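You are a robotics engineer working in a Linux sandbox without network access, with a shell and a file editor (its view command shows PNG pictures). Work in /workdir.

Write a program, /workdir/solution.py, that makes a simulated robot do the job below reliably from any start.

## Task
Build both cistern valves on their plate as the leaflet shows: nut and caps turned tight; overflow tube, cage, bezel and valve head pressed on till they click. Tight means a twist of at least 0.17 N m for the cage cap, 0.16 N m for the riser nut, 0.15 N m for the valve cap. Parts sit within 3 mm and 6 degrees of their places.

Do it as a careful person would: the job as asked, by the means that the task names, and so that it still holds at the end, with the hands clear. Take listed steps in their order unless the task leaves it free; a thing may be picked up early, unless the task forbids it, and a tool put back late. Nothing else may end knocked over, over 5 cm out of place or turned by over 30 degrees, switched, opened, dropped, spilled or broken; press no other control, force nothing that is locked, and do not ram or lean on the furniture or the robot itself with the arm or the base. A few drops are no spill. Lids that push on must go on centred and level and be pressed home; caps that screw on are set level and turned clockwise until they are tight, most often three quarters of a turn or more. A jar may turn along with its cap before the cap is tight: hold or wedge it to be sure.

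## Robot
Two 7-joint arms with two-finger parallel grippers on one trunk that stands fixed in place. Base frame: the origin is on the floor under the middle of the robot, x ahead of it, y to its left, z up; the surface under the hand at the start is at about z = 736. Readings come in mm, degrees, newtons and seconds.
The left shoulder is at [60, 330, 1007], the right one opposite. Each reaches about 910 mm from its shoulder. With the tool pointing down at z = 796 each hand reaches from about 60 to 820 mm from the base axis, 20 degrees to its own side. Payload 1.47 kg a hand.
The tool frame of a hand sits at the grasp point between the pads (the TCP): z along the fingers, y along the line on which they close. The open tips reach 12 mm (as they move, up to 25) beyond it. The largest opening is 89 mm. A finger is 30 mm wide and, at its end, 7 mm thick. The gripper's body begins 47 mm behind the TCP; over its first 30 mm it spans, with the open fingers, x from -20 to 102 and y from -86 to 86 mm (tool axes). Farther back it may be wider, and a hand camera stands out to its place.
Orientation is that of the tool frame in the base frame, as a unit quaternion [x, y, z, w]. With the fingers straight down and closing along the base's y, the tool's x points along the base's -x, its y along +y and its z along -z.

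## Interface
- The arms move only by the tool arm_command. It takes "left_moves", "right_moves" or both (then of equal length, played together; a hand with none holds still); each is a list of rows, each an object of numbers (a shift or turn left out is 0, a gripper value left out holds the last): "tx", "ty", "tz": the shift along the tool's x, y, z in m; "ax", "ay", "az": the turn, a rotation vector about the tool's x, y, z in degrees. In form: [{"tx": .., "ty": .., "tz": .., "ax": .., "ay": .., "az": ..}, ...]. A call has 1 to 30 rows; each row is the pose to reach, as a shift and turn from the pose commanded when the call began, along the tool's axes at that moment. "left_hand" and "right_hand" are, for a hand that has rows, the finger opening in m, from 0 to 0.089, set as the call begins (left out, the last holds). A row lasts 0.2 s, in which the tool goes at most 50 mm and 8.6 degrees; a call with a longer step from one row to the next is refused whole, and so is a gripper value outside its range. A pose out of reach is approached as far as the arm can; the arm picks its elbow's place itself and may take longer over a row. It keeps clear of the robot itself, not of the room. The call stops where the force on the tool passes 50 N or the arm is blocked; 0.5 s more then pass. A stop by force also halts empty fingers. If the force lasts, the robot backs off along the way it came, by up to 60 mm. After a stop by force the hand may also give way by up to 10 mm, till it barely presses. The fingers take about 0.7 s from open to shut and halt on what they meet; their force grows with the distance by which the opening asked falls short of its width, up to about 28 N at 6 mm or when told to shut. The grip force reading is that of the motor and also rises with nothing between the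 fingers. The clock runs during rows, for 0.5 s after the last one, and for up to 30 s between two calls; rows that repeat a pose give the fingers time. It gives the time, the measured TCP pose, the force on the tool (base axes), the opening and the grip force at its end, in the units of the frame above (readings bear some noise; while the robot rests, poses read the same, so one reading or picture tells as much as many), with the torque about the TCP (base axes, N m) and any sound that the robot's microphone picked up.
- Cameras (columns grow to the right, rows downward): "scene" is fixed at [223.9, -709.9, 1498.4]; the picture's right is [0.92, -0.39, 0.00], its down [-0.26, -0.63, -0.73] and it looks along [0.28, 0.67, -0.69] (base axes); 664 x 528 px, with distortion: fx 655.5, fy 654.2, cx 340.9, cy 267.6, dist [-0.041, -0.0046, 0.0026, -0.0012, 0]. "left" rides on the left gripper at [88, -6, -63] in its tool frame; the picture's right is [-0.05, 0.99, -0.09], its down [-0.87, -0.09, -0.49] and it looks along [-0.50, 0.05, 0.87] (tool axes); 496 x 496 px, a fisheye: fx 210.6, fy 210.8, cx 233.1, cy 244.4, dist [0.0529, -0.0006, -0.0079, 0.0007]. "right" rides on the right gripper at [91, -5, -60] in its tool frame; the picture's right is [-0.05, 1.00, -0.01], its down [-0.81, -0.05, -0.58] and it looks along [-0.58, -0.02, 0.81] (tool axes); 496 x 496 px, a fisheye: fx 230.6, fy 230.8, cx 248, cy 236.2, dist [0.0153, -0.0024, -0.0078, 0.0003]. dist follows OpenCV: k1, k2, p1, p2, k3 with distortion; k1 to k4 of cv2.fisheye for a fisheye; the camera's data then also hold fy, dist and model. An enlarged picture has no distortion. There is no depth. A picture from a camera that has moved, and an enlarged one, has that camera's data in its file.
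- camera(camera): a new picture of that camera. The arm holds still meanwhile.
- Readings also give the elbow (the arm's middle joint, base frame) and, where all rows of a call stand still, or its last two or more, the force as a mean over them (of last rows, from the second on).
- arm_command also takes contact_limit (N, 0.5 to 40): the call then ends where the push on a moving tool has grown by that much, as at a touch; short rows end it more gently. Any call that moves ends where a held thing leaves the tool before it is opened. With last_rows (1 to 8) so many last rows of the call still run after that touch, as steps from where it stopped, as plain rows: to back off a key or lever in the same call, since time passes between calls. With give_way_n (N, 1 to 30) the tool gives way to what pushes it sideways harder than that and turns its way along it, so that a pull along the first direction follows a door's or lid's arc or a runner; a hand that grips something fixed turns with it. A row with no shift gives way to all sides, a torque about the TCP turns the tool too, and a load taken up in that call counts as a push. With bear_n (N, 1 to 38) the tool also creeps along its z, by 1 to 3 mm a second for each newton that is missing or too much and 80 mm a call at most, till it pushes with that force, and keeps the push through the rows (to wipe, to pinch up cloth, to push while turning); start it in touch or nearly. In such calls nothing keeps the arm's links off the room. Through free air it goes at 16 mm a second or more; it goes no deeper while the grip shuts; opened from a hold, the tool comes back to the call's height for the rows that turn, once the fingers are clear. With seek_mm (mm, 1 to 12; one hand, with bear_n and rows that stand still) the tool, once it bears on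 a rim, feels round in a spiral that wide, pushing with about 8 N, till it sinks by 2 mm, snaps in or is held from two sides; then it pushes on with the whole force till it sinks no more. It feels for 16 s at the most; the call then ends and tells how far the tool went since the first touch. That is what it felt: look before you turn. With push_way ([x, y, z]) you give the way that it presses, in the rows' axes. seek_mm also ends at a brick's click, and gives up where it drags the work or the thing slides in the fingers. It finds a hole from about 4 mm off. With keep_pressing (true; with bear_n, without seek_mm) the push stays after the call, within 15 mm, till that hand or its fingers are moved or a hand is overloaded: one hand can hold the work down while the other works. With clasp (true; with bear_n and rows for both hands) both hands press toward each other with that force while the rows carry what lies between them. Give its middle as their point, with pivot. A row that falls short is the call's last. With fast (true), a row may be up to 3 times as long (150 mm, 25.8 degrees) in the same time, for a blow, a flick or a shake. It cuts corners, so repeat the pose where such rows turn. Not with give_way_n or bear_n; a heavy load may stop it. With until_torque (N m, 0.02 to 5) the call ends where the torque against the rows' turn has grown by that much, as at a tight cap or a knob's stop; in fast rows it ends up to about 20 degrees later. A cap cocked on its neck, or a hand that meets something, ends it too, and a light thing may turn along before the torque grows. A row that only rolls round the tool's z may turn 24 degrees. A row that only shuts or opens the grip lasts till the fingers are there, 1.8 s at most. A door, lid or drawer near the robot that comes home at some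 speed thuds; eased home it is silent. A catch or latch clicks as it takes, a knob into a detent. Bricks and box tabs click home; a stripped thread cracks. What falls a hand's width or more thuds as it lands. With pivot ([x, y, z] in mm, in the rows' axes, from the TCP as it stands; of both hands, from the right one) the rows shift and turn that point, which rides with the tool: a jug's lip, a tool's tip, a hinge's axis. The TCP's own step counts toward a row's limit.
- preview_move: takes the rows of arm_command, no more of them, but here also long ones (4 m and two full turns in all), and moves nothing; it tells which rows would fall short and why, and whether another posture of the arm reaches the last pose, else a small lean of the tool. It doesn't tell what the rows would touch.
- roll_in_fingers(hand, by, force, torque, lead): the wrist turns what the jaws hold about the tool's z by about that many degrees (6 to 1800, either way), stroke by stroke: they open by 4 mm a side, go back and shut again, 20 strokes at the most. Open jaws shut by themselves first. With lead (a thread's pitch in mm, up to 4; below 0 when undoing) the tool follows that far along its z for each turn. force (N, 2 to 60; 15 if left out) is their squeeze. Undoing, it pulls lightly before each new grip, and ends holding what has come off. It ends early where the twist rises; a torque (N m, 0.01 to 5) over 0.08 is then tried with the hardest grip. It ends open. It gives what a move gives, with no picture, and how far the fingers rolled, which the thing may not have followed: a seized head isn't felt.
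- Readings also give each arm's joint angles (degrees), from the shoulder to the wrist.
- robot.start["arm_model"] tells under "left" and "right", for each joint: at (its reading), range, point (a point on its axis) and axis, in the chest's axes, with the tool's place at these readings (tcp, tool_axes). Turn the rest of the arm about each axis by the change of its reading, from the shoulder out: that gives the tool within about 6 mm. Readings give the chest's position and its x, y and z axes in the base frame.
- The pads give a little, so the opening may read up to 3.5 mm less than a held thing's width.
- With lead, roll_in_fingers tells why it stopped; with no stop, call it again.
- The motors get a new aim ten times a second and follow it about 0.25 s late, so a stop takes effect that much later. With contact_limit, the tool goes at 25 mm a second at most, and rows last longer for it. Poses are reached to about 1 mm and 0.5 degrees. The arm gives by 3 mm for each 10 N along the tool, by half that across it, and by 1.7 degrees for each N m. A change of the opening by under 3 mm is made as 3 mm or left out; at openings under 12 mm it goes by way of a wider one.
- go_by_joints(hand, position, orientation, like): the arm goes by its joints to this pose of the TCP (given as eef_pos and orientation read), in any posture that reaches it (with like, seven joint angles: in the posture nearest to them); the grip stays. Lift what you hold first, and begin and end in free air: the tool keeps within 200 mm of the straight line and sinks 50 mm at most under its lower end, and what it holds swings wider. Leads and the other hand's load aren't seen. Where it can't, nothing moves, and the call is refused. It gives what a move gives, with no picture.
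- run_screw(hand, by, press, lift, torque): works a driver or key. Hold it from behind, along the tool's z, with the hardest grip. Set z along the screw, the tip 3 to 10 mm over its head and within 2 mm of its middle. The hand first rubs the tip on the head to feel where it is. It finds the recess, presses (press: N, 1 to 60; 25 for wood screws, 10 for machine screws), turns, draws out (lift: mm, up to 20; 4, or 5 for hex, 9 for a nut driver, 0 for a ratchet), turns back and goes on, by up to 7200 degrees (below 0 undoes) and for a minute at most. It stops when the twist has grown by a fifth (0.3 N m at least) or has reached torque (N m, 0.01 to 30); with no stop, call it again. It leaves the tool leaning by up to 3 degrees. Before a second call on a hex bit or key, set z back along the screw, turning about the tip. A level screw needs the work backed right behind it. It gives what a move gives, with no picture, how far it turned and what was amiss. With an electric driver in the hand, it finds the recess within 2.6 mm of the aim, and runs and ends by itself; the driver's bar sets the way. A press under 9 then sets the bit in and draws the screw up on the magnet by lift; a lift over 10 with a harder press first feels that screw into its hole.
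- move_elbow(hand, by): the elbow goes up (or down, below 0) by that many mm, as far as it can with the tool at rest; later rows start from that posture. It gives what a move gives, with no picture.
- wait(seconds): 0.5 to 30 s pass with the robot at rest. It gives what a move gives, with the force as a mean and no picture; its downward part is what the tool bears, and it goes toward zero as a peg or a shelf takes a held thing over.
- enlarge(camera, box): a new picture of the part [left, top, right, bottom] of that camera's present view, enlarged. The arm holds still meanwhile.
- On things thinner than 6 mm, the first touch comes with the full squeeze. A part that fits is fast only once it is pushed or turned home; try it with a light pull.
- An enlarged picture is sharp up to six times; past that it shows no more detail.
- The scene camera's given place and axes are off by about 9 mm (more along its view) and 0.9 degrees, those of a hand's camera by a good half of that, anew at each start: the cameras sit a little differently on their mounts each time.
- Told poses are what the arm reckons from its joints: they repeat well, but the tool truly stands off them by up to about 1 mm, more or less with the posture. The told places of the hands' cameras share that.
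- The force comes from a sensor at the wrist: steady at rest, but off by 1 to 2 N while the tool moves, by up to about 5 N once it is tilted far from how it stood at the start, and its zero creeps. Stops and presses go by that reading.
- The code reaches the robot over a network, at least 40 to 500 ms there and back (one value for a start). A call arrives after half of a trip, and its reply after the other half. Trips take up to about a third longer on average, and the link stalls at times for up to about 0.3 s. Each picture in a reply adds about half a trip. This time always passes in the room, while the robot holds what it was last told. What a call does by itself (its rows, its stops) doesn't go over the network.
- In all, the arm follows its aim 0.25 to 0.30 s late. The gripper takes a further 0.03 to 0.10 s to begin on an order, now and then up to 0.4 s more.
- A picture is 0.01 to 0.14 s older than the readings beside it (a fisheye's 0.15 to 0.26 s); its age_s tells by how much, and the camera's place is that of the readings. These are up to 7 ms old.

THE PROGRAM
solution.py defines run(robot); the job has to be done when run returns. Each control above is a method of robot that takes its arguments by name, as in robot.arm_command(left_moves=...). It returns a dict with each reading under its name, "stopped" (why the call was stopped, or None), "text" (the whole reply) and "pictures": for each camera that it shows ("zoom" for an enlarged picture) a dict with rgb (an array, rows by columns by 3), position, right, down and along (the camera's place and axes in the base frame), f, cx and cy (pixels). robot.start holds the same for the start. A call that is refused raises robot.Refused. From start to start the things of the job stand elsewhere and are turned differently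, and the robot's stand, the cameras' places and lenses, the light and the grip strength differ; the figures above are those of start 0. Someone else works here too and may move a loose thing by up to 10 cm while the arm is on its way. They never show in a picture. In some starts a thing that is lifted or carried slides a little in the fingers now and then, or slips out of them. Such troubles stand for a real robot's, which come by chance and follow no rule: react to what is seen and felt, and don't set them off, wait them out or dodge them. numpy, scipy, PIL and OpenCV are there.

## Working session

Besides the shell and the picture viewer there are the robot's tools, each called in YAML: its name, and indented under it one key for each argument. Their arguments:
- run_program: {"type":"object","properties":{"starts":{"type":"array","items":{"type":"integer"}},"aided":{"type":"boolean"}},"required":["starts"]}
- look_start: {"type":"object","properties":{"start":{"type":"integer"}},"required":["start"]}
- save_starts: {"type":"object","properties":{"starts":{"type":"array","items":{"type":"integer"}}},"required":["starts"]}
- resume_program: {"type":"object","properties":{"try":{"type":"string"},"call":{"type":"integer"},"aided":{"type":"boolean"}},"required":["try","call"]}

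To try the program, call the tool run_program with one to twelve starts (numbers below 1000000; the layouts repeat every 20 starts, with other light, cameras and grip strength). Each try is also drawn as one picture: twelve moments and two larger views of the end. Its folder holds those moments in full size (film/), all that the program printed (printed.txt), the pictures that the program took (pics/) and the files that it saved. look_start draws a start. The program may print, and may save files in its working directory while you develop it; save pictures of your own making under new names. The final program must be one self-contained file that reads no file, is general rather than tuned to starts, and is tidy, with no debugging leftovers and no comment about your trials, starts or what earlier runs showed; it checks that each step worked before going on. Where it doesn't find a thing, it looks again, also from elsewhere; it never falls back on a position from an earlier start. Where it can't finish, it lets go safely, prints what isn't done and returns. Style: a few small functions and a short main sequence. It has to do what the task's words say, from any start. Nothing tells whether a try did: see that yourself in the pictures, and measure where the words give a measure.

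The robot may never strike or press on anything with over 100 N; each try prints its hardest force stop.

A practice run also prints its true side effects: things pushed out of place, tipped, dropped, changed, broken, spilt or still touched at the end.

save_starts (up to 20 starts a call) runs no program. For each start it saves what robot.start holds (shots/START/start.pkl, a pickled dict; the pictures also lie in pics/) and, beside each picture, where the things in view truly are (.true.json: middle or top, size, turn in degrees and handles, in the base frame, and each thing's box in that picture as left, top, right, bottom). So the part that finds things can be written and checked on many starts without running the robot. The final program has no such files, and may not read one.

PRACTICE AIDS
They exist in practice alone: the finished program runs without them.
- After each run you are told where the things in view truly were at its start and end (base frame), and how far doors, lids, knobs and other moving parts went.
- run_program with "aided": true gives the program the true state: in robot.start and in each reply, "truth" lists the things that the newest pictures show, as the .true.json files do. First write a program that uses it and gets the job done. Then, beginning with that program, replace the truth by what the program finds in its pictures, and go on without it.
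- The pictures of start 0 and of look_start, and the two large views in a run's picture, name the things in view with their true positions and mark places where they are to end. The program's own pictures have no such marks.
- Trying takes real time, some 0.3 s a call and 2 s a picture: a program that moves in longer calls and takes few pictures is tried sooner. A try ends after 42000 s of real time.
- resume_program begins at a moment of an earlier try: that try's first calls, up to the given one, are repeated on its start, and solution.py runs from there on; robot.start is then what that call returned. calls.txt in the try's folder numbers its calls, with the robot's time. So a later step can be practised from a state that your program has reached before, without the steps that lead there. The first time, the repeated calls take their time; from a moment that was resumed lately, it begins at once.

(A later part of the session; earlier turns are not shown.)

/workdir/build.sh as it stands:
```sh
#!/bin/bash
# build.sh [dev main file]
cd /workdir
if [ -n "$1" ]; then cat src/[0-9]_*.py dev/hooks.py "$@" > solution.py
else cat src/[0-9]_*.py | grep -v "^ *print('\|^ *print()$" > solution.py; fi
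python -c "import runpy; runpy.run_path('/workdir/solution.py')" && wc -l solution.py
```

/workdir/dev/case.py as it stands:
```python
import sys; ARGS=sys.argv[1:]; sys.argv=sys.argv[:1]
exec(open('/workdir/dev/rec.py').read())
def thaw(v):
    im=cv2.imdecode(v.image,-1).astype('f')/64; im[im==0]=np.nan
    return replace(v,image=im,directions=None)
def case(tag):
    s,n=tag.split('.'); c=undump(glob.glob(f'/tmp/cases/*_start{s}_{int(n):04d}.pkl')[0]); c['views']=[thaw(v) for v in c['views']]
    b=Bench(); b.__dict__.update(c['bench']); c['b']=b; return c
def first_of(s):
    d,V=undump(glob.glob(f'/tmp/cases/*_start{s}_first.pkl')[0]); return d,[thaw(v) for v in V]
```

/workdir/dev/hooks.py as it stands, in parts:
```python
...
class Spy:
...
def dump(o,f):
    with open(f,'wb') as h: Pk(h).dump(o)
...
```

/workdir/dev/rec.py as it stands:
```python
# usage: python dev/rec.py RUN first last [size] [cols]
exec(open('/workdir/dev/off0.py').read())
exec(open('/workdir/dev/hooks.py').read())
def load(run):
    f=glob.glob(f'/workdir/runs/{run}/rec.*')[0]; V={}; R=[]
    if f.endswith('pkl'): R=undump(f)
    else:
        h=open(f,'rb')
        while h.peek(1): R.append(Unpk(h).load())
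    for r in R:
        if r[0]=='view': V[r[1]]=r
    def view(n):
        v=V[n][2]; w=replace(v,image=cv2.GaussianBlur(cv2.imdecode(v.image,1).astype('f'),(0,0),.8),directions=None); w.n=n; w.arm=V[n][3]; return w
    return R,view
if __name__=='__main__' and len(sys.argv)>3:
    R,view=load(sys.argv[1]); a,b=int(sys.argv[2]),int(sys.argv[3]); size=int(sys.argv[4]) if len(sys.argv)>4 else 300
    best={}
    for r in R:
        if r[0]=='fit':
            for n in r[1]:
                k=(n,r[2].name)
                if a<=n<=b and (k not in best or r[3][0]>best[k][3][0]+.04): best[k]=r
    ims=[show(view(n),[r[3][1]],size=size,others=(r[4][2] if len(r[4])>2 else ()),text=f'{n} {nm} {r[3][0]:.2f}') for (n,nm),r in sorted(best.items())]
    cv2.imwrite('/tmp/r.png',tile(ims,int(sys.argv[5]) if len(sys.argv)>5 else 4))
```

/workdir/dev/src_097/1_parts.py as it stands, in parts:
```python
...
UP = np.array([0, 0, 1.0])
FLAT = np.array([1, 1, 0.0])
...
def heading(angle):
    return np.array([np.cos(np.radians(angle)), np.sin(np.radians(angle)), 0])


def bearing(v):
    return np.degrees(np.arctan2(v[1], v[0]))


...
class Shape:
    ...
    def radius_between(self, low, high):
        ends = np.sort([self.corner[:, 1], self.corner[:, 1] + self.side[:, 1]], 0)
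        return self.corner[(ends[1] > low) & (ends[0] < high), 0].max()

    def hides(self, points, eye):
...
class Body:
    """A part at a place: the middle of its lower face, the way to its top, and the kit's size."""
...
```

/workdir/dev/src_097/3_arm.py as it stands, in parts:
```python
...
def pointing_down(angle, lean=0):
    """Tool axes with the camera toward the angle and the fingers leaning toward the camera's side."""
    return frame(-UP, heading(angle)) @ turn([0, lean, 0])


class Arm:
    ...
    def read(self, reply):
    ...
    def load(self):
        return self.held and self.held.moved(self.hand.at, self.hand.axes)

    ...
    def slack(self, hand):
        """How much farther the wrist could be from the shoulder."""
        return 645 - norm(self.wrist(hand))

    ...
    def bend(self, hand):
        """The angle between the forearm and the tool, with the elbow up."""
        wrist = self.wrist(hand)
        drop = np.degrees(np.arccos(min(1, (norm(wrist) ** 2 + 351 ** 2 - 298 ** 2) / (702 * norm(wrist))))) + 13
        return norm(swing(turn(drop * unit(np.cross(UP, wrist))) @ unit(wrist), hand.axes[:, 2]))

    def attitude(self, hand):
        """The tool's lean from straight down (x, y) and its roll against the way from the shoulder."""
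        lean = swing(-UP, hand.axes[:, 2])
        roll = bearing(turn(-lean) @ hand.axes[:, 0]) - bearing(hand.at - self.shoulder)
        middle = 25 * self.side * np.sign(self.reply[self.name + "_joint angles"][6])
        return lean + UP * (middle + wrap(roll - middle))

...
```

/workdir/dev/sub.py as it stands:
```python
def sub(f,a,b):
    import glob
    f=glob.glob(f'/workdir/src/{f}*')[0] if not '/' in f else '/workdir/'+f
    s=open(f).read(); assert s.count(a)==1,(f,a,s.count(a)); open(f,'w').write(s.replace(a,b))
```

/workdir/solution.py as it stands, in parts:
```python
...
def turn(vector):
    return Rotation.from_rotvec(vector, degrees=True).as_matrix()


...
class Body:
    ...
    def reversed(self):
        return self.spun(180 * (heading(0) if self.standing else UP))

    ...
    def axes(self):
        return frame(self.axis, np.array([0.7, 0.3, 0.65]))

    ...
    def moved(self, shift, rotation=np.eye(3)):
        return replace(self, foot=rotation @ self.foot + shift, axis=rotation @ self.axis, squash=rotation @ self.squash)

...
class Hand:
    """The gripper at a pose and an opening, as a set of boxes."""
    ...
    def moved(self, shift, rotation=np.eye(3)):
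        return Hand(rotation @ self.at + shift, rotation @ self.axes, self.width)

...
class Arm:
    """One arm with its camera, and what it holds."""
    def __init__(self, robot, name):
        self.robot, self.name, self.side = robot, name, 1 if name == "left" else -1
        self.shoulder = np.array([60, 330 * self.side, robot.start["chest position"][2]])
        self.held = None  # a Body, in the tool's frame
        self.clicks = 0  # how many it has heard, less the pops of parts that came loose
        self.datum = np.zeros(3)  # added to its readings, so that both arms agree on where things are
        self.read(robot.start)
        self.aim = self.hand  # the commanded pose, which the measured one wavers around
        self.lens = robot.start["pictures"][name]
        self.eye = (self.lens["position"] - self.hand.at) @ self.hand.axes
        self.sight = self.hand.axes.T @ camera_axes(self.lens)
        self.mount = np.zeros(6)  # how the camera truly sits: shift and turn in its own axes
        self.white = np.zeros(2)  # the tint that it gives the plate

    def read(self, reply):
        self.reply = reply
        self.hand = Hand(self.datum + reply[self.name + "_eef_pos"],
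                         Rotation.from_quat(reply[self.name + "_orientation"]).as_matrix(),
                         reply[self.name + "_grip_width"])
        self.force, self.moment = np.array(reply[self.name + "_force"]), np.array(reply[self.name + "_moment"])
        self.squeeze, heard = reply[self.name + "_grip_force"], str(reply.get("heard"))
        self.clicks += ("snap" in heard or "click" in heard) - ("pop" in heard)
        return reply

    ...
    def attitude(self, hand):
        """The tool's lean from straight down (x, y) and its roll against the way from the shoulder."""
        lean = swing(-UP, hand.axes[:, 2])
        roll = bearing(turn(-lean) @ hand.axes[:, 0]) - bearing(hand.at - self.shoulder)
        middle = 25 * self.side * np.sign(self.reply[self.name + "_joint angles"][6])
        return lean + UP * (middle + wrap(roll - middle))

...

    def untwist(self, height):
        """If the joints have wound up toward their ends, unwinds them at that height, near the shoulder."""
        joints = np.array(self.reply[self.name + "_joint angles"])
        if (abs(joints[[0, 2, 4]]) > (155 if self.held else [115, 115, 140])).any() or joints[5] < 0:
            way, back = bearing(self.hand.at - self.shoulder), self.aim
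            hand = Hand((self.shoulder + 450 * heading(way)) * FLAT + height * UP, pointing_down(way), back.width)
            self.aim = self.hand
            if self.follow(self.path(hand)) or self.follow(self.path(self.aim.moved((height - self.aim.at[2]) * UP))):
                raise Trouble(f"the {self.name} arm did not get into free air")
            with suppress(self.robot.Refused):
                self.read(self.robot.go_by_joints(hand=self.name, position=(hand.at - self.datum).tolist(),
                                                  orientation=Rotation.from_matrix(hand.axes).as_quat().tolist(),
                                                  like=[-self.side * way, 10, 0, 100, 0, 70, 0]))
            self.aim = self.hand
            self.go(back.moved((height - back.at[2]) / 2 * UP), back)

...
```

View /workdir/runs/097_start151/film.png

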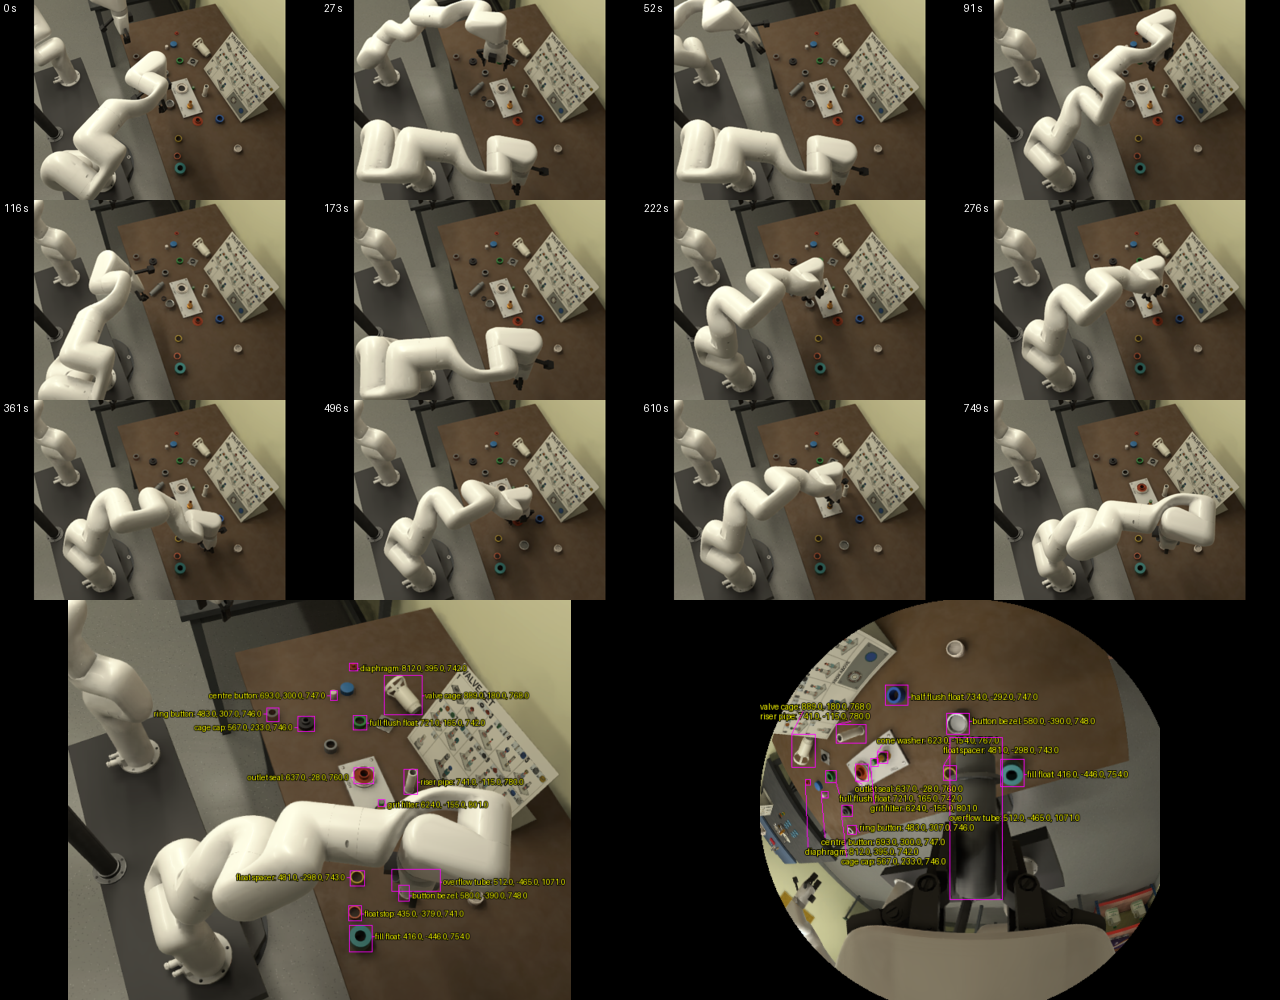

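View /workdir/runs/097_start150/film.png

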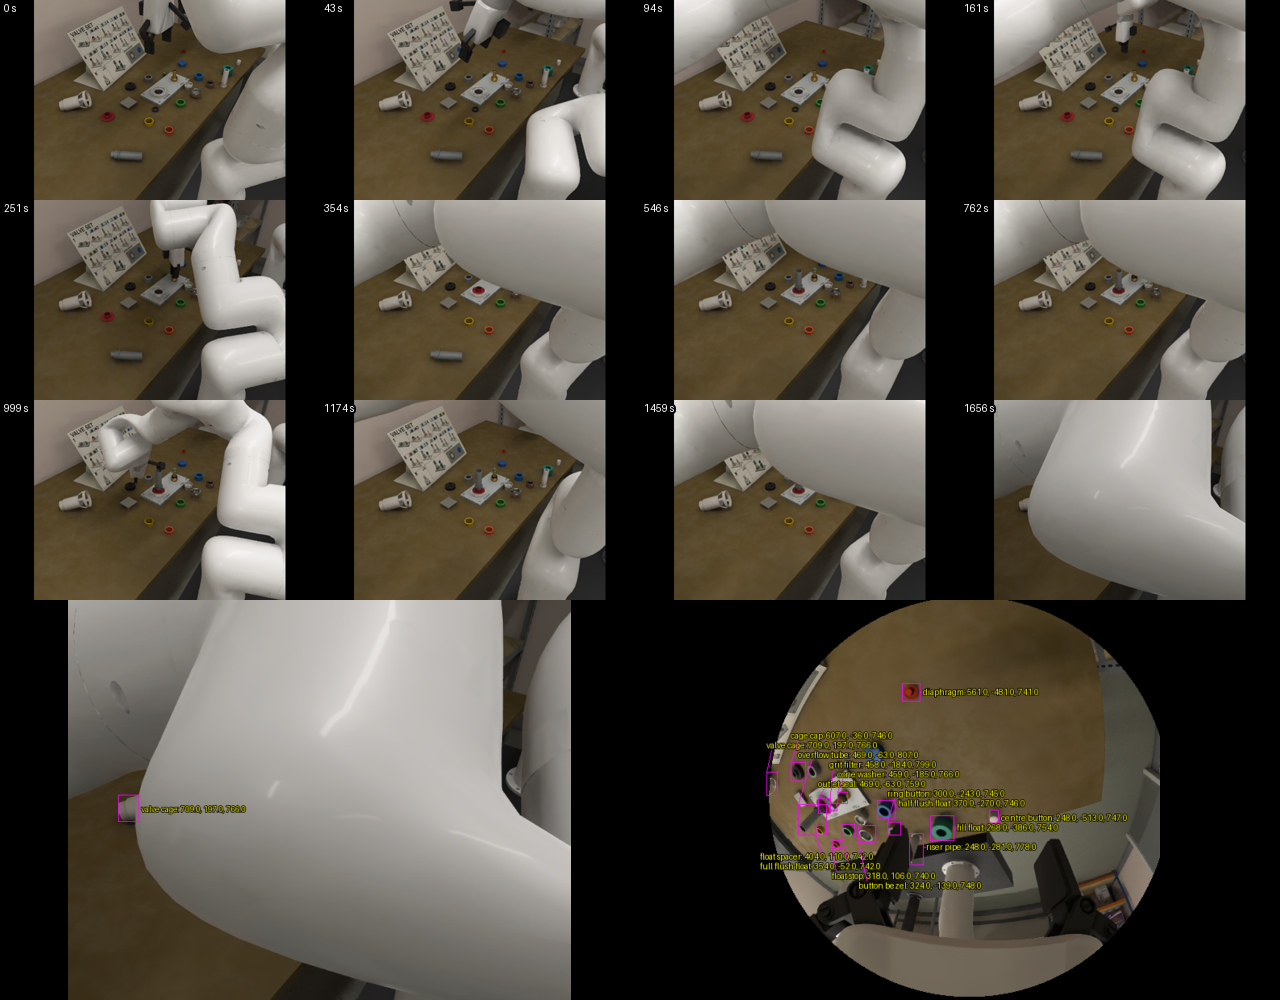

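```bash
cd /workdir && cat dev/hooks.py dev/m_a.py; echo ------; cat dev/m_b.py; echo -----; cat dev/surv.py; echo ----; cat dev/st.sh; ls dev; ls runs/097_start150/pics | head -5; ls runs/097_start150/pics | wc -l; nproc; free -g
```

```text
# ======================= dev hooks
import pickle, time, traceback, io, sys
np.set_printoptions(precision=2,suppress=True,linewidth=200)
class Spy:
    def __init__(s,robot,n=0): s.r=robot; s.start=robot.start; s.Refused=robot.Refused; s.n=n; s.clock=0; s.loud=s.quiet=False
    def __getattr__(s,name):
        f=getattr(s.r,name)
        def call(**kw):
            r=f(**kw); s.n+=1; s.clock=r.get('clock',s.clock); s.last=r
            if name=='go_by_joints': print('  #%d untwist'%s.n,kw['hand'],r[kw['hand']+'_joint angles'],r['stopped'])
            if 'out of reach' in r.get('text',''): print('  #%d'%s.n,[l[:5]+l[57:] for l in r['text'].split('\n') if 'out of reach' in l],r['left_joint angles' if 'left_moves' in kw else 'right_joint angles'])
            if name in('arm_command','roll_in_fingers','wait') and (r['stopped'] or r.get('heard') or not s.quiet and not any(f.name in('screw','release') for f in traceback.extract_stack())):
                a=kw.get('hand') or ('left' if 'left_moves' in kw else 'right' if 'right_moves' in kw else s.a); s.a=a
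                o={k:(round(v,4) if isinstance(v,float) else v) for k,v in kw.items() if not k.endswith('_moves') and k not in('pivot','push_way')}
                extra={k:v for k,v in r.items() if not k.startswith(('left','right','chest','stopped')) and k not in('text','pictures','clock','truth','stops so far')}
                if extra or s.loud or (o and 'contact_limit' not in o and len(kw.get(a+'_moves',[]))<2) or r['stopped'] or 'sound' in r['text']:
                    extra={k:v for k,v in r.items() if not k.startswith(('left','right','chest')) and k not in('text','pictures','clock','truth','stops so far') and not k.startswith('stopped')}
                    print(f'  #{s.n} {s.clock:.0f}s',name[:4],a[0],o,len(kw.get(a+'_moves',[])),r[a+'_eef_pos'],'F',r[a+'_force'],'M',r[a+'_moment'],'w',r[a+'_grip_width'],r[a+'_grip_force'],(r['stopped'] or '')[:75],extra or '')
            return r
        return call
class Rec:
    def append(s,o):
        with open('rec.seq','ab') as h: Pk(h).dump(o)
REC=Rec(); CLS={c.__name__:c for c in (Body,Hand,View,Bench,Step,Stencil)}
class Pk(pickle.Pickler):
    def persistent_id(s,o): return o.__name__ if isinstance(o,type) and o.__name__ in CLS else None
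class Unpk(pickle.Unpickler):
    def persistent_load(s,n): return CLS[n]
def dump(o,f):
    with open(f,'wb') as h: Pk(h).dump(o)
def undump(f): return Unpk(open(f,'rb')).load()
def bs(b): return f'{b.name} {b.foot} ax{np.degrees(b.axis[:2]) if b.upright else b.axis} s{b.scale:.3f}'
def wrapf(owner,name,after):
    g=owner if isinstance(owner,dict) else None
    f=g[name] if g else getattr(owner,name)
    def w(*a,**k):
        r=f(*a,**k); after(r,*a,**k); return r
    if g: g[name]=w
    else: setattr(owner,name,w)
def _enl(v,arm,*a):
    v.n=arm.robot.n; REC.append(('view',v.n,replace(v,image=cv2.imencode('.png',arm.robot.last['pictures']['zoom']['rgb'])[1]),arm.name,arm.robot.last.get('truth')))
def _ov(v,arm,level): v.n=-arm.robot.n; REC.append(('mosaic',v.n,level))
def _fit(r,body,views,*a,**k):
    if all(v.n>0 for v in views):
        REC.append(('fit',[v.n for v in views],body,r,a,k))
        if sys._getframe(2).f_code.co_name not in('locate','measure'): print('  fit',[v.n for v in views],f'{r[0]:.2f}',bs(r[1]))
def _stock(r,bench,views,*a,**k):
    REC.append(('stock',[v.n for v in views],dict(bench.__dict__,loose=dict(bench.loose),fitted=dict(bench.fitted),first_views=[])))
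    dump([replace(v,image=cv2.imencode('.png',np.nan_to_num(np.clip(v.image*64,1,65000)).astype('u2'))[1],directions=None) for v in views],'first.pkl')
    print('stock',len(bench.loose),'level %.1f scale %.3f'%(bench.level,bench.scale),'; '.join(f'{b.name} {b.middle.round()}' for b in bench.loose.values()))
def _find(r,bench,name,views,least):
    REC.append(('stock',[v.n for v in views],dict(bench.__dict__,loose=dict(bench.loose),fitted=dict(bench.fitted),first_views=[])))
    print('find',len(views),bs(bench.loose[name]) if name in bench.loose else None)
def hook():
    G=globals()
    wrapf(Arm,'enlarge',_enl); wrapf(Arm,'overview',_ov); wrapf(G,'fit',_fit); wrapf(Bench,'take_stock',_stock); wrapf(Bench,'find',_find)
    _p=Arm.press
    def press(arm,*a):
        z=[]; f=arm.follow
        def fo(*a,**k):
            r=f(*a,**k); z.append('%.1f:%.0f(%.0f,%.0f)%s'%(arm.hand.at[2]%100,arm.force[2],*((arm.strain-S)@O)[:2],arm.reply.get('heard',''))); REC.append(('press',arm.robot.n,arm.name,p,a,(arm.aim.at-arm.hand.at)@O,(arm.hand.at-p)@O,(arm.force-F)@O,(arm.strain-S)@O)); return r
        arm.follow=fo; p=arm.hand.at; S=arm.strain; F=arm.force; O=frame(UP,p-arm.shoulder)
        try: return _p(arm,*a)
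        finally: del arm.follow; print('  press #%d'%arm.robot.n,np.array(a),' '.join(z),'drift',(arm.hand.at-p)[:2])
    Arm.press=press
    _l=lower
    def low(arm,hand,*a):
        z=[]; f=arm.follow; F=arm.force
        def fo(*a,**k):
            r=f(*a,**k); e=arm.hand.at-hand.at; z.append('%.1f<%.1f>%.0f(%.0f)'%(e[2],norm(e[:2]),(arm.force-F)[2],norm((arm.force-F)[:2]))); return r
        arm.follow=fo
        try: return _l(arm,hand,*a)
        finally: del arm.follow; print('  lower #%d'%arm.robot.n,np.array(a),' '.join(z).replace('-0(','0(').replace('0(0)',''),'end',((arm.hand.at-hand.at)@hand.axes)[:2])
    G['lower']=low
    wrapf(G,'locate',lambda r,b,vs,*a:(REC.append(('locate',[v.n for v in vs],b,r,a)),print('  fit loc',[v.n for v in vs],'%.2f'%r[0],bs(r[1]),r[1].foot-b.foot)))
    wrapf(G,'calibrate',lambda r,arm,*a:print('cal',arm.name,arm.mount,bs(r)))
    wrapf(G,'inspect',lambda r,arm,bench,step,*a:tru(arm.robot,bench,step.name))
    wrapf(G,'choose_spot',lambda r,arm,*a:print(' spot',r.at,arm.attitude(r)))
    wrapf(Arm,'seek',lambda r,arm:print('  seek',r,arm.hand.at))
    wrapf(G,'feel_table',lambda r,arm,b:print('datum',arm.name,arm.datum,arm.hand.at))
    wrapf(G,'choose_grip',lambda r,arms,b,st,*a:print(' grip',r[0].name,r[1].at,r[0].attitude(r[1]),'w %.1f'%r[1].width,r[2],st.name) if r else print(' NOGRIP',bs(b.loose[st.name])))
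    wrapf(G,'sees_load',lambda r,arm,*a:print('  held',arm.held.foot,np.degrees(arm.held.axis[:2]),[((arm.load.middle-x['centre']).round(1).tolist(),x.get('tilt')) for x in arm.robot.last.get('truth') or [] if x['name']==arm.held.name],'q',arm.reply[arm.name+'_joint angles']))
def save(robot,arms,bench,tag):
    F,bench.first_views=bench.first_views,[]
    dump((robot.n,[{k:v for k,v in a.__dict__.items() if k not in('robot','reply')} for a in arms],bench),f'state{robot.n}.pkl'); bench.first_views=F
    print(f'== {tag} at call {robot.n}, {robot.clock:.0f}s',flush=True)
def begin(robot,state=None):
    hook(); robot=Spy(robot)
    if state is None:
        arms,bench=[Arm(robot,'left'),Arm(robot,'right')],Bench(); get_ready(arms,bench)
    else:
        robot.n,ds,bench=undump(state); arms=[]; bench.hands=[]; bench.__dict__={**Bench().__dict__,**bench.__dict__}
        import os
        if os.path.exists(f:=os.path.dirname(state)+'/first.pkl'):
            for v in undump(f):
                im=cv2.imdecode(v.image,-1).astype('f')/64; im[im==0]=np.nan; bench.first_views.append(replace(v,image=im))
        r=robot.start if 'left_eef_pos' in robot.start and 'right_eef_pos' in robot.start else None
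        if r is None: robot.a='left'; r=robot.wait(seconds=.5)
        for d in ds:
            a=Arm.__new__(Arm); a.__dict__.update(d); a.robot=robot; a.read(r); arms.append(a)
    return robot,arms,bench

def tru(robot,bench,name):
    for x in robot.last.get('truth') or []:
        if x['name']==name: print(' TRUE',name,x['centre'],'yaw',x.get('yaw'),'tilt',x.get('tilt'),'levels',(np.array(x['foot_top_z'])-bench.level)/bench.scale-10)
STATE=None; N=19
def run(robot):
    arms=None
    try:
        robot,arms,bench=begin(robot,STATE)
        for step in LEAFLET[:N]:
            if step.name in bench.fitted: continue
            save(robot,arms,bench,step.name)
            install(arms,bench,step)
        save(robot,arms,bench,'end')
    except Exception:
        traceback.print_exc(file=sys.stdout)
    try:
        free_hands(arms,bench); make_way(arms,None,bench)
    except Exception:
        traceback.print_exc(file=sys.stdout)
    print(' '*4000)
------
STATE='/workdir/runs/080_start70/state1026.pkl'; N=12
def run(robot):
    arms=None
    try:
        robot,arms,bench=begin(robot,STATE)
        for step in LEAFLET[:N]:
            if step.name in bench.fitted: continue
            save(robot,arms,bench,step.name)
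            install(arms,bench,step)
        save(robot,arms,bench,'end')
    except Exception:
        traceback.print_exc(file=sys.stdout)
    try:
        free_hands(arms,bench); make_way(arms,None,bench)
    except Exception:
        traceback.print_exc(file=sys.stdout)
    print(' '*4000)
-----
# python dev/surv.py START... : replays the first take_stock offline
exec(open('/workdir/dev/case.py').read())
_s=sightings
def sightings(*a):
    r=_s(*a); G.extend((m,x) for m,x,v in r); return r
for st in ARGS:
    d,V=first_of(st); b=Bench(); b.level,b.scale,b.fitted=d['level'],d['scale'],d['fitted']; G=[]
    t0=time.time(); b.take_stock(V); out=[]
    for s in LEAFLET:
        x=b.loose.get(s.name)
        if x is None: out.append(s.name+' MISSING'); continue
        sc=max(m for m,y in G if y is x); fa=max([m for m,y in G if y.name==x.name and not any(overlap(y,z) for z in b.loose.values())],default=0)
        o=d['loose'].get(s.name)
        out.append('%s %.0f/%.0f%s'%(s.name.split()[-1][:4],100*sc,100*fa,' NEW' if o is None else ' DIFF%.0f,%.0f'%(norm(x.middle-o.middle),norm(swing(x.axis,o.axis))) if norm(x.middle-o.middle)>2 or x.axis@o.axis<.99 else ''))
    print(st,'%.0fs'%(time.time()-t0),', '.join(out),len(b.clutter),len(d['clutter']),len(b.spots),len(d['spots']),flush=True)
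----
#!/bin/bash
# st.sh RUN "step pattern" [n] [exclude] [width]
awk -v p="^== $2" '/^==/{on=($0~p)} on' /workdir/runs/$1/printed.txt | grep -vE "${4:-fit loc}|^ *$" | sed 's/stopped in row \([0-9]*\) ([a-z]* hand): the \(force on the tool changed\|held thing left\|torque grew\)[^{]*/row\1 \2 /; s/ q \[.*//; s/  */ /g; s/\[ /[/g; s/ \]/]/g; s/, / /g' | head -${3:-40} | cut -c1-${5:-230}
base0.py
cal0.py
cal1.pkl
case.py
cases.py
core0.py
det0.py
det1.py
drops.py
ends.py
final_083.py
final_086.py
final_097.py
fitprof.py
gr.py
hooks.py
insp.py
leaf.py
log.sh
m_a.py
m_b.py
m_d.py
m_r.py
m_ready.py
m_rub.py
m_w.py
m_x.py
m_y.py
mont.py
nut.py
off0.py
oldcal.pkl
oldcal.py
prof.py
prof0.py
rec.py
refind.py
reg.py
relook.py
remeasure.py
s.sh
spots.py
src_086
src_091
src_097
st.sh
stale.py
stat.py
state.py
stitch0.py
sub.py
sum.py
surv.py
tr.py
tw.py
two.py
view.py
w.sh
wash.py
000_left.json
000_left.png
000_right.json
000_right.png
000_scene.json
1084
2
               total        used        free      shared  buff/cache   available
Mem:               3           0           3           0           0           3
Swap:              0           0           0
```

```bash
cd /workdir && python - <<'E'
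exec(open('/workdir/dev/sub.py').read())
sub('1_','''(ends[0] < high), 0].max()
''','''(ends[0] < high), 0].max(initial=0)
''')
E
cat > dev/m_c.py <<'E'
def run(robot):
    robot=Spy(robot); robot.loud=True; robot.a='right'
    r=robot.wait(seconds=.5)
    print(robot.start['text'])
    print(r['text'])
E
./build.sh dev/m_c.py; cat dev/case.py | head -40; sed -n 355,400p runs/097_start151/calls.txt
```

```text
1915 solution.py
import sys; ARGS=sys.argv[1:]; sys.argv=sys.argv[:1]
exec(open('/workdir/dev/rec.py').read())
def thaw(v):
    im=cv2.imdecode(v.image,-1).astype('f')/64; im[im==0]=np.nan
    return replace(v,image=im,directions=None)
def case(tag):
    s,n=tag.split('.'); c=undump(glob.glob(f'/tmp/cases/*_start{s}_{int(n):04d}.pkl')[0]); c['views']=[thaw(v) for v in c['views']]
    b=Bench(); b.__dict__.update(c['bench']); c['b']=b; return c
def first_of(s):
    d,V=undump(glob.glob(f'/tmp/cases/*_start{s}_first.pkl')[0]); return d,[thaw(v) for v in V]
355 601.6 s arm_command
356 602.7 s arm_command
357 603.8 s arm_command
358 604.9 s arm_command
359 606.0 s arm_command
360 607.1 s arm_command
361 608.2 s arm_command
362 609.3 s arm_command
363 610.4 s arm_command
364 611.5 s arm_command
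365 612.7 s arm_command
366 614.4 s arm_command
367 615.7 s arm_command
368 617.2 s arm_command
369 617.5 s enlarge
370 631.8 s arm_command
371 633.9 s arm_command
372 635.0 s arm_command
373 637.6 s go_by_joints
374 640.7 s arm_command
375 642.2 s arm_command
376 642.5 s enlarge
377 644.0 s arm_command
378 645.7 s arm_command
379 646.0 s enlarge
380 649.0 s arm_command
381 653.1 s arm_command
382 654.2 s arm_command
383 655.3 s arm_command
384 656.4 s arm_command
385 657.9 s arm_command
386 659.4 s arm_command
387 659.7 s enlarge
388 666.4 s arm_command
389 667.8 s arm_command
390 672.1 s arm_command
391 674.0 s arm_command
392 676.9 s arm_command
393 677.2 s enlarge
394 679.0 s arm_command
395 681.3 s arm_command
396 682.4 s arm_command
397 684.6 s arm_command
398 684.9 s enlarge
399 686.8 s arm_command
400 688.7 s arm_command
```

resume_program:
  try: "097_start151"
  call: 392
  aided: true

```text
start 151: the program ran to its end; ended at 678 s after 1 calls; force stops 0; side effects: outlet tube is still touched; picture: runs/098_start151/film.png
truly, at the start (base frame, mm): outlet seal middle [624.0, -248.0, 743.0], turned 52.0 degrees; half flush float middle [734.0, -292.0, 747.0], turned -180.0 degrees; float spacer middle [481.0, -298.0, 743.0], turned 149.0 degrees; full flush float middle [721.0, 165.0, 742.0], turned -80.0 degrees; ring button middle [483.0, 307.0, 746.0], turned 101.0 degrees; centre button middle [693.0, 300.0, 747.0], turned -57.0 degrees; cone washer middle [516.0, -39.0, 738.0], turned 32.0 degrees; grit filter middle [700.0, -51.0, 745.0], turned 26.0 degrees; riser pipe middle [741.0, -115.0, 780.0], turned -112.0 degrees; float stop middle [435.0, -379.0, 741.0], turned -82.0 degrees; fill float middle [416.0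, -446.0, 754.0], turned 95.0 degrees; diaphragm middle [812.0, 395.0, 742.0], turned 98.0 degrees; overflow tube middle [505.0, 31.0, 751.0], turned 131.0 degrees; valve cage middle [889.0, 180.0, 768.0], turned -78.0 degrees; cage cap middle [567.0, 233.0, 746.0], turned -138.0 degrees; button bezel middle [527.0, -96.0, 748.0], turned -168.0 degrees
truly, at the end (base frame, mm): outlet seal middle [637.0, -28.0, 760.0], turned -8.0 degrees; half flush float middle [734.0, -292.0, 747.0], turned -180.0 degrees; float spacer middle [481.0, -298.0, 743.0], turned 149.0 degrees; full flush float middle [721.0, 165.0, 742.0], turned -80.0 degrees; ring button middle [483.0, 307.0, 746.0], turned 101.0 degrees; centre button middle [693.0, 300.0, 747.0], turned -57.0 degrees; cone washer middle [623.0, -154.0, 767.0], turned 95.0 degrees; grit filter middle [624.0, -155.0, 801.0], turned 41.0 degrees; riser pipe middle [741.0, -115.0, 780.0], turned -112.0 degrees; float stop middle [435.0, -379.0, 741.0], turned -82.0 degrees; fill float middle [416.0, -446.0, 754.0], turned 95.0 degrees; diaphragm middle [812.0, 395.0, 742.0], turned 98.0 degrees; overflow tube middle [545.0, -418.0, 1011.0], turned -67.0 degrees; valve cage middle [889.0, 180.0, 768.0], turned -78.0 degrees; cage cap middle [567.0, 233.0, 746.0], turned -138.0 degrees; button bezel middle [580.0, -390.0, 748.0], turned 172.0 degrees
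  #1 678s wait r {'seconds': 0.5} 0 [526.8, -419.9, 1039.4] F [0.7, -0.6, 0.7] M [0.0, 0.11, 0.13] w 26.9 28.1  
clock: 676.5
left_eef_pos: [419.6, 550.3, 993.5]
left_orientation: [0.966, 0.258, 0.001, 0.001]
left_force: [-0.7, 0.2, 0.4]
left_moment: [-0.03, -0.09, 0.02]
left_grip_width: 87.8
left_grip_force: 0.1
left_joint angles: [-45.9, -10.5, 13.4, 123.5, 2.7, 66.6, -3.8]
left_elbow: [66.8, 318.9, 1304.0]
right_eef_pos: [526.8, -419.9, 1039.5]
right_orientation: [0.862, -0.435, 0.042, -0.258]
right_force: [1.0, -0.4, 0.8]
right_moment: [-0.03, 0.13, 0.14]
right_grip_width: 26.9
right_grip_force: 27.8
right_joint angles: [18.2, 41.0, -74.8, 85.8, -112.4, -94.7, 175.5]
right_elbow: [267.9, -315.0, 1218.9]
right hand out of reach, approached as far as the arm can: row 8 (row 8: joint 6, 7 at its end (1 is at the shoulder); short by 10.0 mm and 7.0 degrees)
right joints allow a turn about the tool's z of: [0.0, -360.0]
chest position: [-0.1, -0.1, 1007.0]
chest axes: [[1.0, 0.0, 0.0], [0.0, 1.0, 0.0], [0.0, 0.0, 1.0]]
clock: 677.9
left_eef_pos: [419.6, 550.3, 993.5]
left_orientation: [0.966, 0.258, 0.001, 0.001]
left_force: [-0.6, 0.0, 0.4]
left_mean force: [-0.7, 0.12, 0.29]
left_moment: [-0.01, -0.08, 0.01]
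left_grip_width: 87.8
left_grip_force: 0.0
left_joint angles: [-45.9, -10.5, 13.4, 123.5, 2.7, 66.6, -3.8]
left_elbow: [66.8, 318.9, 1304.0]
right_eef_pos: [526.8, -419.9, 1039.4]
right_orientation: [0.862, -0.435, 0.042, -0.257]
right_force: [0.7, -0.6, 0.7]
right_mean force: [0.72, -0.53, 0.71]
right_moment: [0.0, 0.11, 0.13]
right_grip_width: 26.9
right_grip_force: 28.1
right_joint angles: [18.1, 41.0, -74.7, 85.8, -112.4, -94.7, 175.5]
right_elbow: [267.9, -315.0, 1218.9]
chest position: [-0.1, -0.1, 1007.0]
chest axes: [[1.0, 0.0, 0.0], [0.0, 1.0, 0.0], [0.0, 0.0, 1.0]]
```

```bash
cd /workdir && cat > dev/m_c.py <<'E'
def run(robot):
    r=robot.start
    print(r['text'])
    m=robot.start.get('arm_model')
    at=np.array(r['right_eef_pos']); sh=np.array([60,-330,1007.]); way=bearing(at-sh)
    def attempt(tag,pos,axes,like):
        try:
            r=robot.go_by_joints(hand='right',position=list(map(float,pos)),orientation=Rotation.from_matrix(axes).as_quat().tolist(),**({'like':like} if like else {}))
            print(tag,'OK',r['right_eef_pos'],r['right_joint angles'],r['stopped']); return r['right_joint angles'][5]>0
        except robot.Refused as e: print(tag,'refused',e)
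    like=[way,10,0,100,0,70,0]
    for tag,d,z,roll in (('same',450,at[2],0),('low',450,at[2]-80,0),('high',450,at[2]+80,0),('far',550,at[2],0),('near',380,at[2],0),('r90',450,at[2],90),('r-90',450,at[2],-90)):
        if attempt(tag,(sh+d*heading(way))*FLAT+z*UP,pointing_down(way+roll),like): break
E
./build.sh dev/m_c.py; python - <<'E'
import pickle,glob
s=pickle.load(open(sorted(glob.glob('/workdir/shots/*/start.pkl'))[0],'rb'))
for j in s['arm_model']['right']['joints'] if 'joints' in s['arm_model']['right'] else [s['arm_model']['right']]: print(j)
print({k:v for k,v in s['arm_model']['right'].items() if k!='joints'})
E
grep -h "untwist" runs/0[789]*/printed.txt | wc -l;  grep -h "out of reach" runs/08*/printed.txt runs/09*/printed.txt | cut -c1-230 | head -30
```

```text
1923 solution.py
{'at': [55.56, -10.45, -26.04, 115.51, -4.77, 73.96, -148.78], 'range': [[-175.0, 175.0], [-116.0, 118.0], [-175.0, 175.0], [-3.0, 181.0], [-175.0, 175.0], [-95.0, 178.0], [-175.0, 175.0]], 'point': [[60.0, -330.0, 0.0], [60.0, -330.0, 0.0], [29.9, -373.8, 288.1], [75.2, -348.6, 296.7], [378.3, -172.5, 276.3], [378.3, -172.5, 276.3], [443.3, -133.1, 179.2]], 'axis': [[0.0, 0.0, 1.0], [-0.8247, 0.5656, 0.0], [-0.1026, -0.1496, 0.9834], [-0.4968, 0.8642, 0.0796], [0.822, 0.4979, -0.2764], [-0.5182, 0.8553, -0.0003], [0.0001, -0.0004, -1.0]], 'slides': [False, False, False, False, False, False, False], 'tcp': [443.3, -133.2, 29.4], 'tool_axes': [[-1.0, 0.0002, -0.0001], [0.0002, 1.0, -0.0004], [0.0001, -0.0004, -1.0]]}
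{'at': [55.56, -10.45, -26.04, 115.51, -4.77, 73.96, -148.78], 'range': [[-175.0, 175.0], [-116.0, 118.0], [-175.0, 175.0], [-3.0, 181.0], [-175.0, 175.0], [-95.0, 178.0], [-175.0, 175.0]], 'point': [[60.0, -330.0, 0.0], [60.0, -330.0, 0.0], [29.9, -373.8, 288.1], [75.2, -348.6, 296.7], [378.3, -172.5, 276.3], [378.3, -172.5, 276.3], [443.3, -133.1, 179.2]], 'axis': [[0.0, 0.0, 1.0], [-0.8247, 0.5656, 0.0], [-0.1026, -0.1496, 0.9834], [-0.4968, 0.8642, 0.0796], [0.822, 0.4979, -0.2764], [-0.5182, 0.8553, -0.0003], [0.0001, -0.0004, -1.0]], 'slides': [False, False, False, False, False, False, False], 'tcp': [443.3, -133.2, 29.4], 'tool_axes': [[-1.0, 0.0002, -0.0001], [0.0002, 1.0, -0.0004], [0.0001, -0.0004, -1.0]]}
319
right hand out of reach, approached as far as the arm can: row 8 (row 8: joint 6, 7 at its end (1 is at the shoulder); short by 10.0 mm and 7.0 degrees)
```

resume_program:
  try: "097_start151"
  call: 391
  aided: true

```text
start 151: the program ran to its end; ended at 676 s after 7 calls; force stops 0; side effects: outlet tube is still touched; picture: runs/099_start151/film.png
truly, at the start (base frame, mm): outlet seal middle [624.0, -248.0, 743.0], turned 52.0 degrees; half flush float middle [734.0, -292.0, 747.0], turned -180.0 degrees; float spacer middle [481.0, -298.0, 743.0], turned 149.0 degrees; full flush float middle [721.0, 165.0, 742.0], turned -80.0 degrees; ring button middle [483.0, 307.0, 746.0], turned 101.0 degrees; centre button middle [693.0, 300.0, 747.0], turned -57.0 degrees; cone washer middle [516.0, -39.0, 738.0], turned 32.0 degrees; grit filter middle [700.0, -51.0, 745.0], turned 26.0 degrees; riser pipe middle [741.0, -115.0, 780.0], turned -112.0 degrees; float stop middle [435.0, -379.0, 741.0], turned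 -82.0 degrees; fill float middle [416.0, -446.0, 754.0], turned 95.0 degrees; diaphragm middle [812.0, 395.0, 742.0], turned 98.0 degrees; overflow tube middle [505.0, 31.0, 751.0], turned 131.0 degrees; valve cage middle [889.0, 180.0, 768.0], turned -78.0 degrees; cage cap middle [567.0, 233.0, 746.0], turned -138.0 degrees; button bezel middle [527.0, -96.0, 748.0], turned -168.0 degrees
truly, at the end (base frame, mm): outlet seal middle [637.0, -28.0, 760.0], turned -8.0 degrees; half flush float middle [734.0, -292.0, 747.0], turned -180.0 degrees; float spacer middle [481.0, -298.0, 743.0], turned 149.0 degrees; full flush float middle [721.0, 165.0, 742.0], turned -80.0 degrees; ring button middle [483.0, 307.0, 746.0], turned 101.0 degrees; centre button middle [693.0, 300.0, 747.0], turned -57.0 degrees; cone washer middle [623.0, -154.0, 767.0], turned 95.0 degrees; grit filter middle [624.0, -155.0, 801.0], turned 41.0 degrees; riser pipe middle [741.0, -115.0, 780.0], turned -112.0 degrees; float stop middle [435.0, -379.0, 741.0], turned -82.0 degrees; fill float middle [416.0, -446.0, 754.0], turned 95.0 degrees; diaphragm middle [812.0, 395.0, 742.0], turned 98.0 degrees; overflow tube middle [516.0, -417.0, 1081.0], turned 5.0 degrees; valve cage middle [889.0, 180.0, 768.0], turned -78.0 degrees; cage cap middle [567.0, 233.0, 746.0], turned -138.0 degrees; button bezel middle [580.0, -390.0, 748.0], turned 172.0 degrees
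clock: 674.0
left_eef_pos: [419.6, 550.4, 993.5]
left_orientation: [0.966, 0.258, 0.001, 0.001]
left_force: [-0.9, 0.2, 0.4]
left_moment: [-0.03, -0.12, 0.01]
left_grip_width: 87.8
left_grip_force: 0.1
left_joint angles: [-45.9, -10.5, 13.4, 123.5, 2.7, 66.6, -3.8]
left_elbow: [66.8, 318.9, 1304.0]
right_eef_pos: [500.5, -414.2, 1108.8]
right_orientation: [0.993, -0.118, 0.022, -0.011]
right_force: [0.4, -0.1, 0.3]
right_moment: [-0.02, 0.06, 0.01]
right_grip_width: 26.9
right_grip_force: 27.8
right_joint angles: [-0.2, 28.7, -22.1, 55.9, -167.7, -94.8, 175.2]
right_elbow: [242.9, -351.0, 1240.9]
right hand out of reach, approached as far as the arm can: row 1 (row 1: joint 6, 7 at its end (1 is at the shoulder); short by 6.0 mm and 0.0 degrees)
right joints allow a turn about the tool's z of: [0.0, -350.0]
chest position: [-0.1, -0.1, 1007.0]
chest axes: [[1.0, 0.0, 0.0], [0.0, 1.0, 0.0], [0.0, 0.0, 1.0]]
same refused it found no way there; nothing moved
low refused it found no way there; nothing moved
high refused it found no way there; nothing moved
far refused it found no way there; nothing moved
near refused it found no way there; nothing moved
r90 refused it found no way there; nothing moved
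r-90 refused it found no way there; nothing moved
```

```bash
cd /workdir && python - <<'E'
exec(open('/workdir/dev/sub.py').read())
sub('3_','''            with suppress(self.robot.Refused):
                self.read(self.robot.go_by_joints(hand=self.name, position=(hand.at - self.datum).tolist(),
                                                  orientation=Rotation.from_matrix(hand.axes).as_quat().tolist(),
                                                  like=[-self.side * way, 10, 0, 100, 0, 70, 0]))
            self.aim = self.hand
''','''            easy = np.array([-self.side * way, 10, 0, 100, 0, 70, 0])
            if not self.go_by_joints(hand, easy):
                for stage in np.linspace(self.joints, easy, 5)[1:-1]:
                    self.go_by_joints(self.pose_at(stage), stage)
                self.go_by_joints(hand, easy)
''')
sub('3_','''    def untwist(self, height):
        """If the joints have wound up toward their ends, unwinds them at that height, near the shoulder."""
        joints = np.array(self.reply[self.name + "_joint angles"])
        if (abs(joints[[0, 2, 4]]) > (155 if self.held else [115, 115, 140])).any() or joints[5] < 0:
''','''    def pose_at(self, joints):
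        """The hand's pose at these joint angles."""
        model = {key: np.array(value) for key, value in self.model.items()}
        hand = Hand(model["tcp"], model["tool_axes"].T, self.hand.width)
        for angle, point, axis in reversed(list(zip(joints - model["at"], model["point"], model["axis"]))):
            hand = hand.moved(-point).moved(point, turn(angle * axis))
        return hand.moved(self.shoulder * UP + self.datum)

    def go_by_joints(self, hand, like):
        """Goes to the pose in a posture like the given one; tells whether there was a way."""
        try:
            self.read(self.robot.go_by_joints(hand=self.name, position=(hand.at - self.datum).tolist(), like=like.tolist(),
                                              orientation=Rotation.from_matrix(hand.axes).as_quat().tolist()))
        except self.robot.Refused:
            return False
        self.aim = self.hand
        return True

    def untwist(self, height):
        """If the joints have wound up or the wrist has flipped, unwinds them at that height, if need be in stages."""
        if (abs(self.joints[[0, 2, 4]]) > (155 if self.held else [115, 115, 140])).any() or self.joints[5] < 0:
''')
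sub('3_','''        self.squeeze, heard = reply[self.name + "_grip_force"], str(reply.get("heard"))
''','''        self.joints, self.squeeze = np.array(reply[self.name + "_joint angles"]), reply[self.name + "_grip_force"]
        heard = str(reply.get("heard"))
''')
sub('3_','''np.sign(self.reply[self.name + "_joint angles"][6])''','''np.sign(self.joints[6])''')
sub('3_','''        self.lens = robot.start["pictures"][name]
''','''        self.model, self.lens = robot.start["arm_model"][name], robot.start["pictures"][name]
''')
E
./build.sh; python - <<'E'
import pickle,glob,runpy,numpy as np
G=runpy.run_path('/workdir/solution.py'); globals().update(G)
class R: pass
for f in sorted(glob.glob('/workdir/shots/*/start.pkl'))[:6]:
    r=R(); r.start=pickle.load(open(f,'rb'))
    a=Arm(r,'right'); l=Arm(r,'left')
    h=a.pose_at(np.array([18.2, 41.0, -74.8, 85.8, -112.4, -94.7, 175.5])); print(h.at.round(1),Rotation.from_matrix(h.axes).as_quat().round(3))
    h=l.pose_at(np.array([-45.9, -10.5, 13.4, 123.5, 2.7, 66.6, -3.8])); print(h.at.round(1),Rotation.from_matrix(h.axes).as_quat().round(3), l.hand.axes.round(2).tolist(), np.round(l.model['tool_axes'],2).tolist())
for s in np.linspace([-0.2, 28.7, -22.1, 55.9, -167.7, -94.8, 175.2],[-11,10,0,100,0,70,0],9): h=a.pose_at(s); print(h.at.round(), h.axes[:,2].round(2))
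pickle.dump(r.start['arm_model'],open('/workdir/dev/model.pkl','wb'))
E
```

```text
1809 solution.py
[ 527.  -419.4 1039.5] [ 0.862 -0.435  0.042 -0.257]
[419.3 550.4 993.7] [0.966 0.259 0.001 0.   ] [[-1.0, 0.0, 0.0], [0.0, 1.0, -0.01], [-0.0, -0.01, -1.0]] [[-1.0, 0.0, -0.0], [0.0, 1.0, -0.0], [0.0, -0.0, -1.0]]
[ 527.  -419.5 1039.5] [ 0.862 -0.435  0.042 -0.257]
[419.5 550.5 993.7] [0.966 0.259 0.001 0.   ] [[-1.0, -0.0, -0.0], [-0.0, 1.0, -0.0], [0.0, -0.0, -1.0]] [[-1.0, -0.0, 0.0], [-0.0, 1.0, -0.0], [-0.0, -0.0, -1.0]]
[ 527.1 -419.5 1039.7] [ 0.862 -0.435  0.042 -0.257]
[419.3 550.4 993.9] [0.966 0.259 0.001 0.   ] [[-1.0, 0.0, 0.0], [0.0, 1.0, -0.0], [-0.0, -0.0, -1.0]] [[-1.0, -0.0, 0.0], [-0.0, 1.0, -0.0], [-0.0, -0.0, -1.0]]
[ 526.8 -419.5 1039.5] [ 0.862 -0.435  0.042 -0.257]
[419.4 550.7 993.6] [0.966 0.259 0.001 0.   ] [[-1.0, -0.0, 0.0], [-0.0, 1.0, 0.0], [-0.0, -0.0, -1.0]] [[-1.0, -0.0, -0.0], [-0.0, 1.0, 0.0], [0.0, 0.0, -1.0]]
[ 526.9 -419.4 1039.4] [ 0.862 -0.435  0.042 -0.257]
[419.3 550.4 993.5] [0.966 0.259 0.001 0.   ] [[-1.0, 0.0, 0.0], [0.0, 1.0, 0.0], [0.0, 0.0, -1.0]] [[-1.0, 0.0, -0.0], [0.0, 1.0, 0.0], [0.0, 0.0, -1.0]]
[ 526.9 -419.5 1039.5] [ 0.862 -0.434  0.042 -0.257]
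[419.3 550.5 993.7] [0.966 0.259 0.001 0.   ] [[-1.0, 0.0, 0.0], [0.0, 1.0, 0.0], [0.0, 0.0, -1.0]] [[-1.0, -0.0, 0.0], [-0.0, 1.0, 0.0], [-0.0, 0.0, -1.0]]
[ 501. -414. 1109.] [ 0.05  0.02 -1.  ]
[ 600. -348. 1111.] [ 0.44  0.28 -0.86]
[ 690. -307. 1166.] [ 0.75  0.38 -0.54]
[ 757. -322. 1239.] [ 0.94  0.24 -0.24]
[ 791. -390. 1280.] [ 0.99 -0.07 -0.11]
[ 787. -475. 1258.] [ 0.89 -0.38 -0.24]
[ 745. -528. 1176.] [ 0.67 -0.51 -0.55]
[ 671. -514. 1071.] [ 0.35 -0.36 -0.86]
[ 577. -431.  995.] [-0.  0. -1.]
```

```bash
cd /workdir && cat > dev/m_c.py <<'E'
def run(robot):
    import glob
    print(robot.start['text'])
    s=pickle.load(open(sorted(glob.glob('/workdir/shots/*/start.pkl'))[0],'rb'))
    robot=Spy(robot); robot.loud=True; robot.a='right'
    robot.start={**robot.start,'arm_model':s['arm_model'],'pictures':s['pictures']}
    arm=Arm(robot,'right'); arm.held=Body('overflow tube',np.zeros(3),UP,1.)
    print('att',arm.attitude(arm.hand),'bend',arm.bend(arm.hand),'slack',arm.slack(arm.hand))
    arm.untwist(734+380)
    print(arm.reply['text'])
E
./build.sh dev/m_c.py
```

```text
1938 solution.py
```

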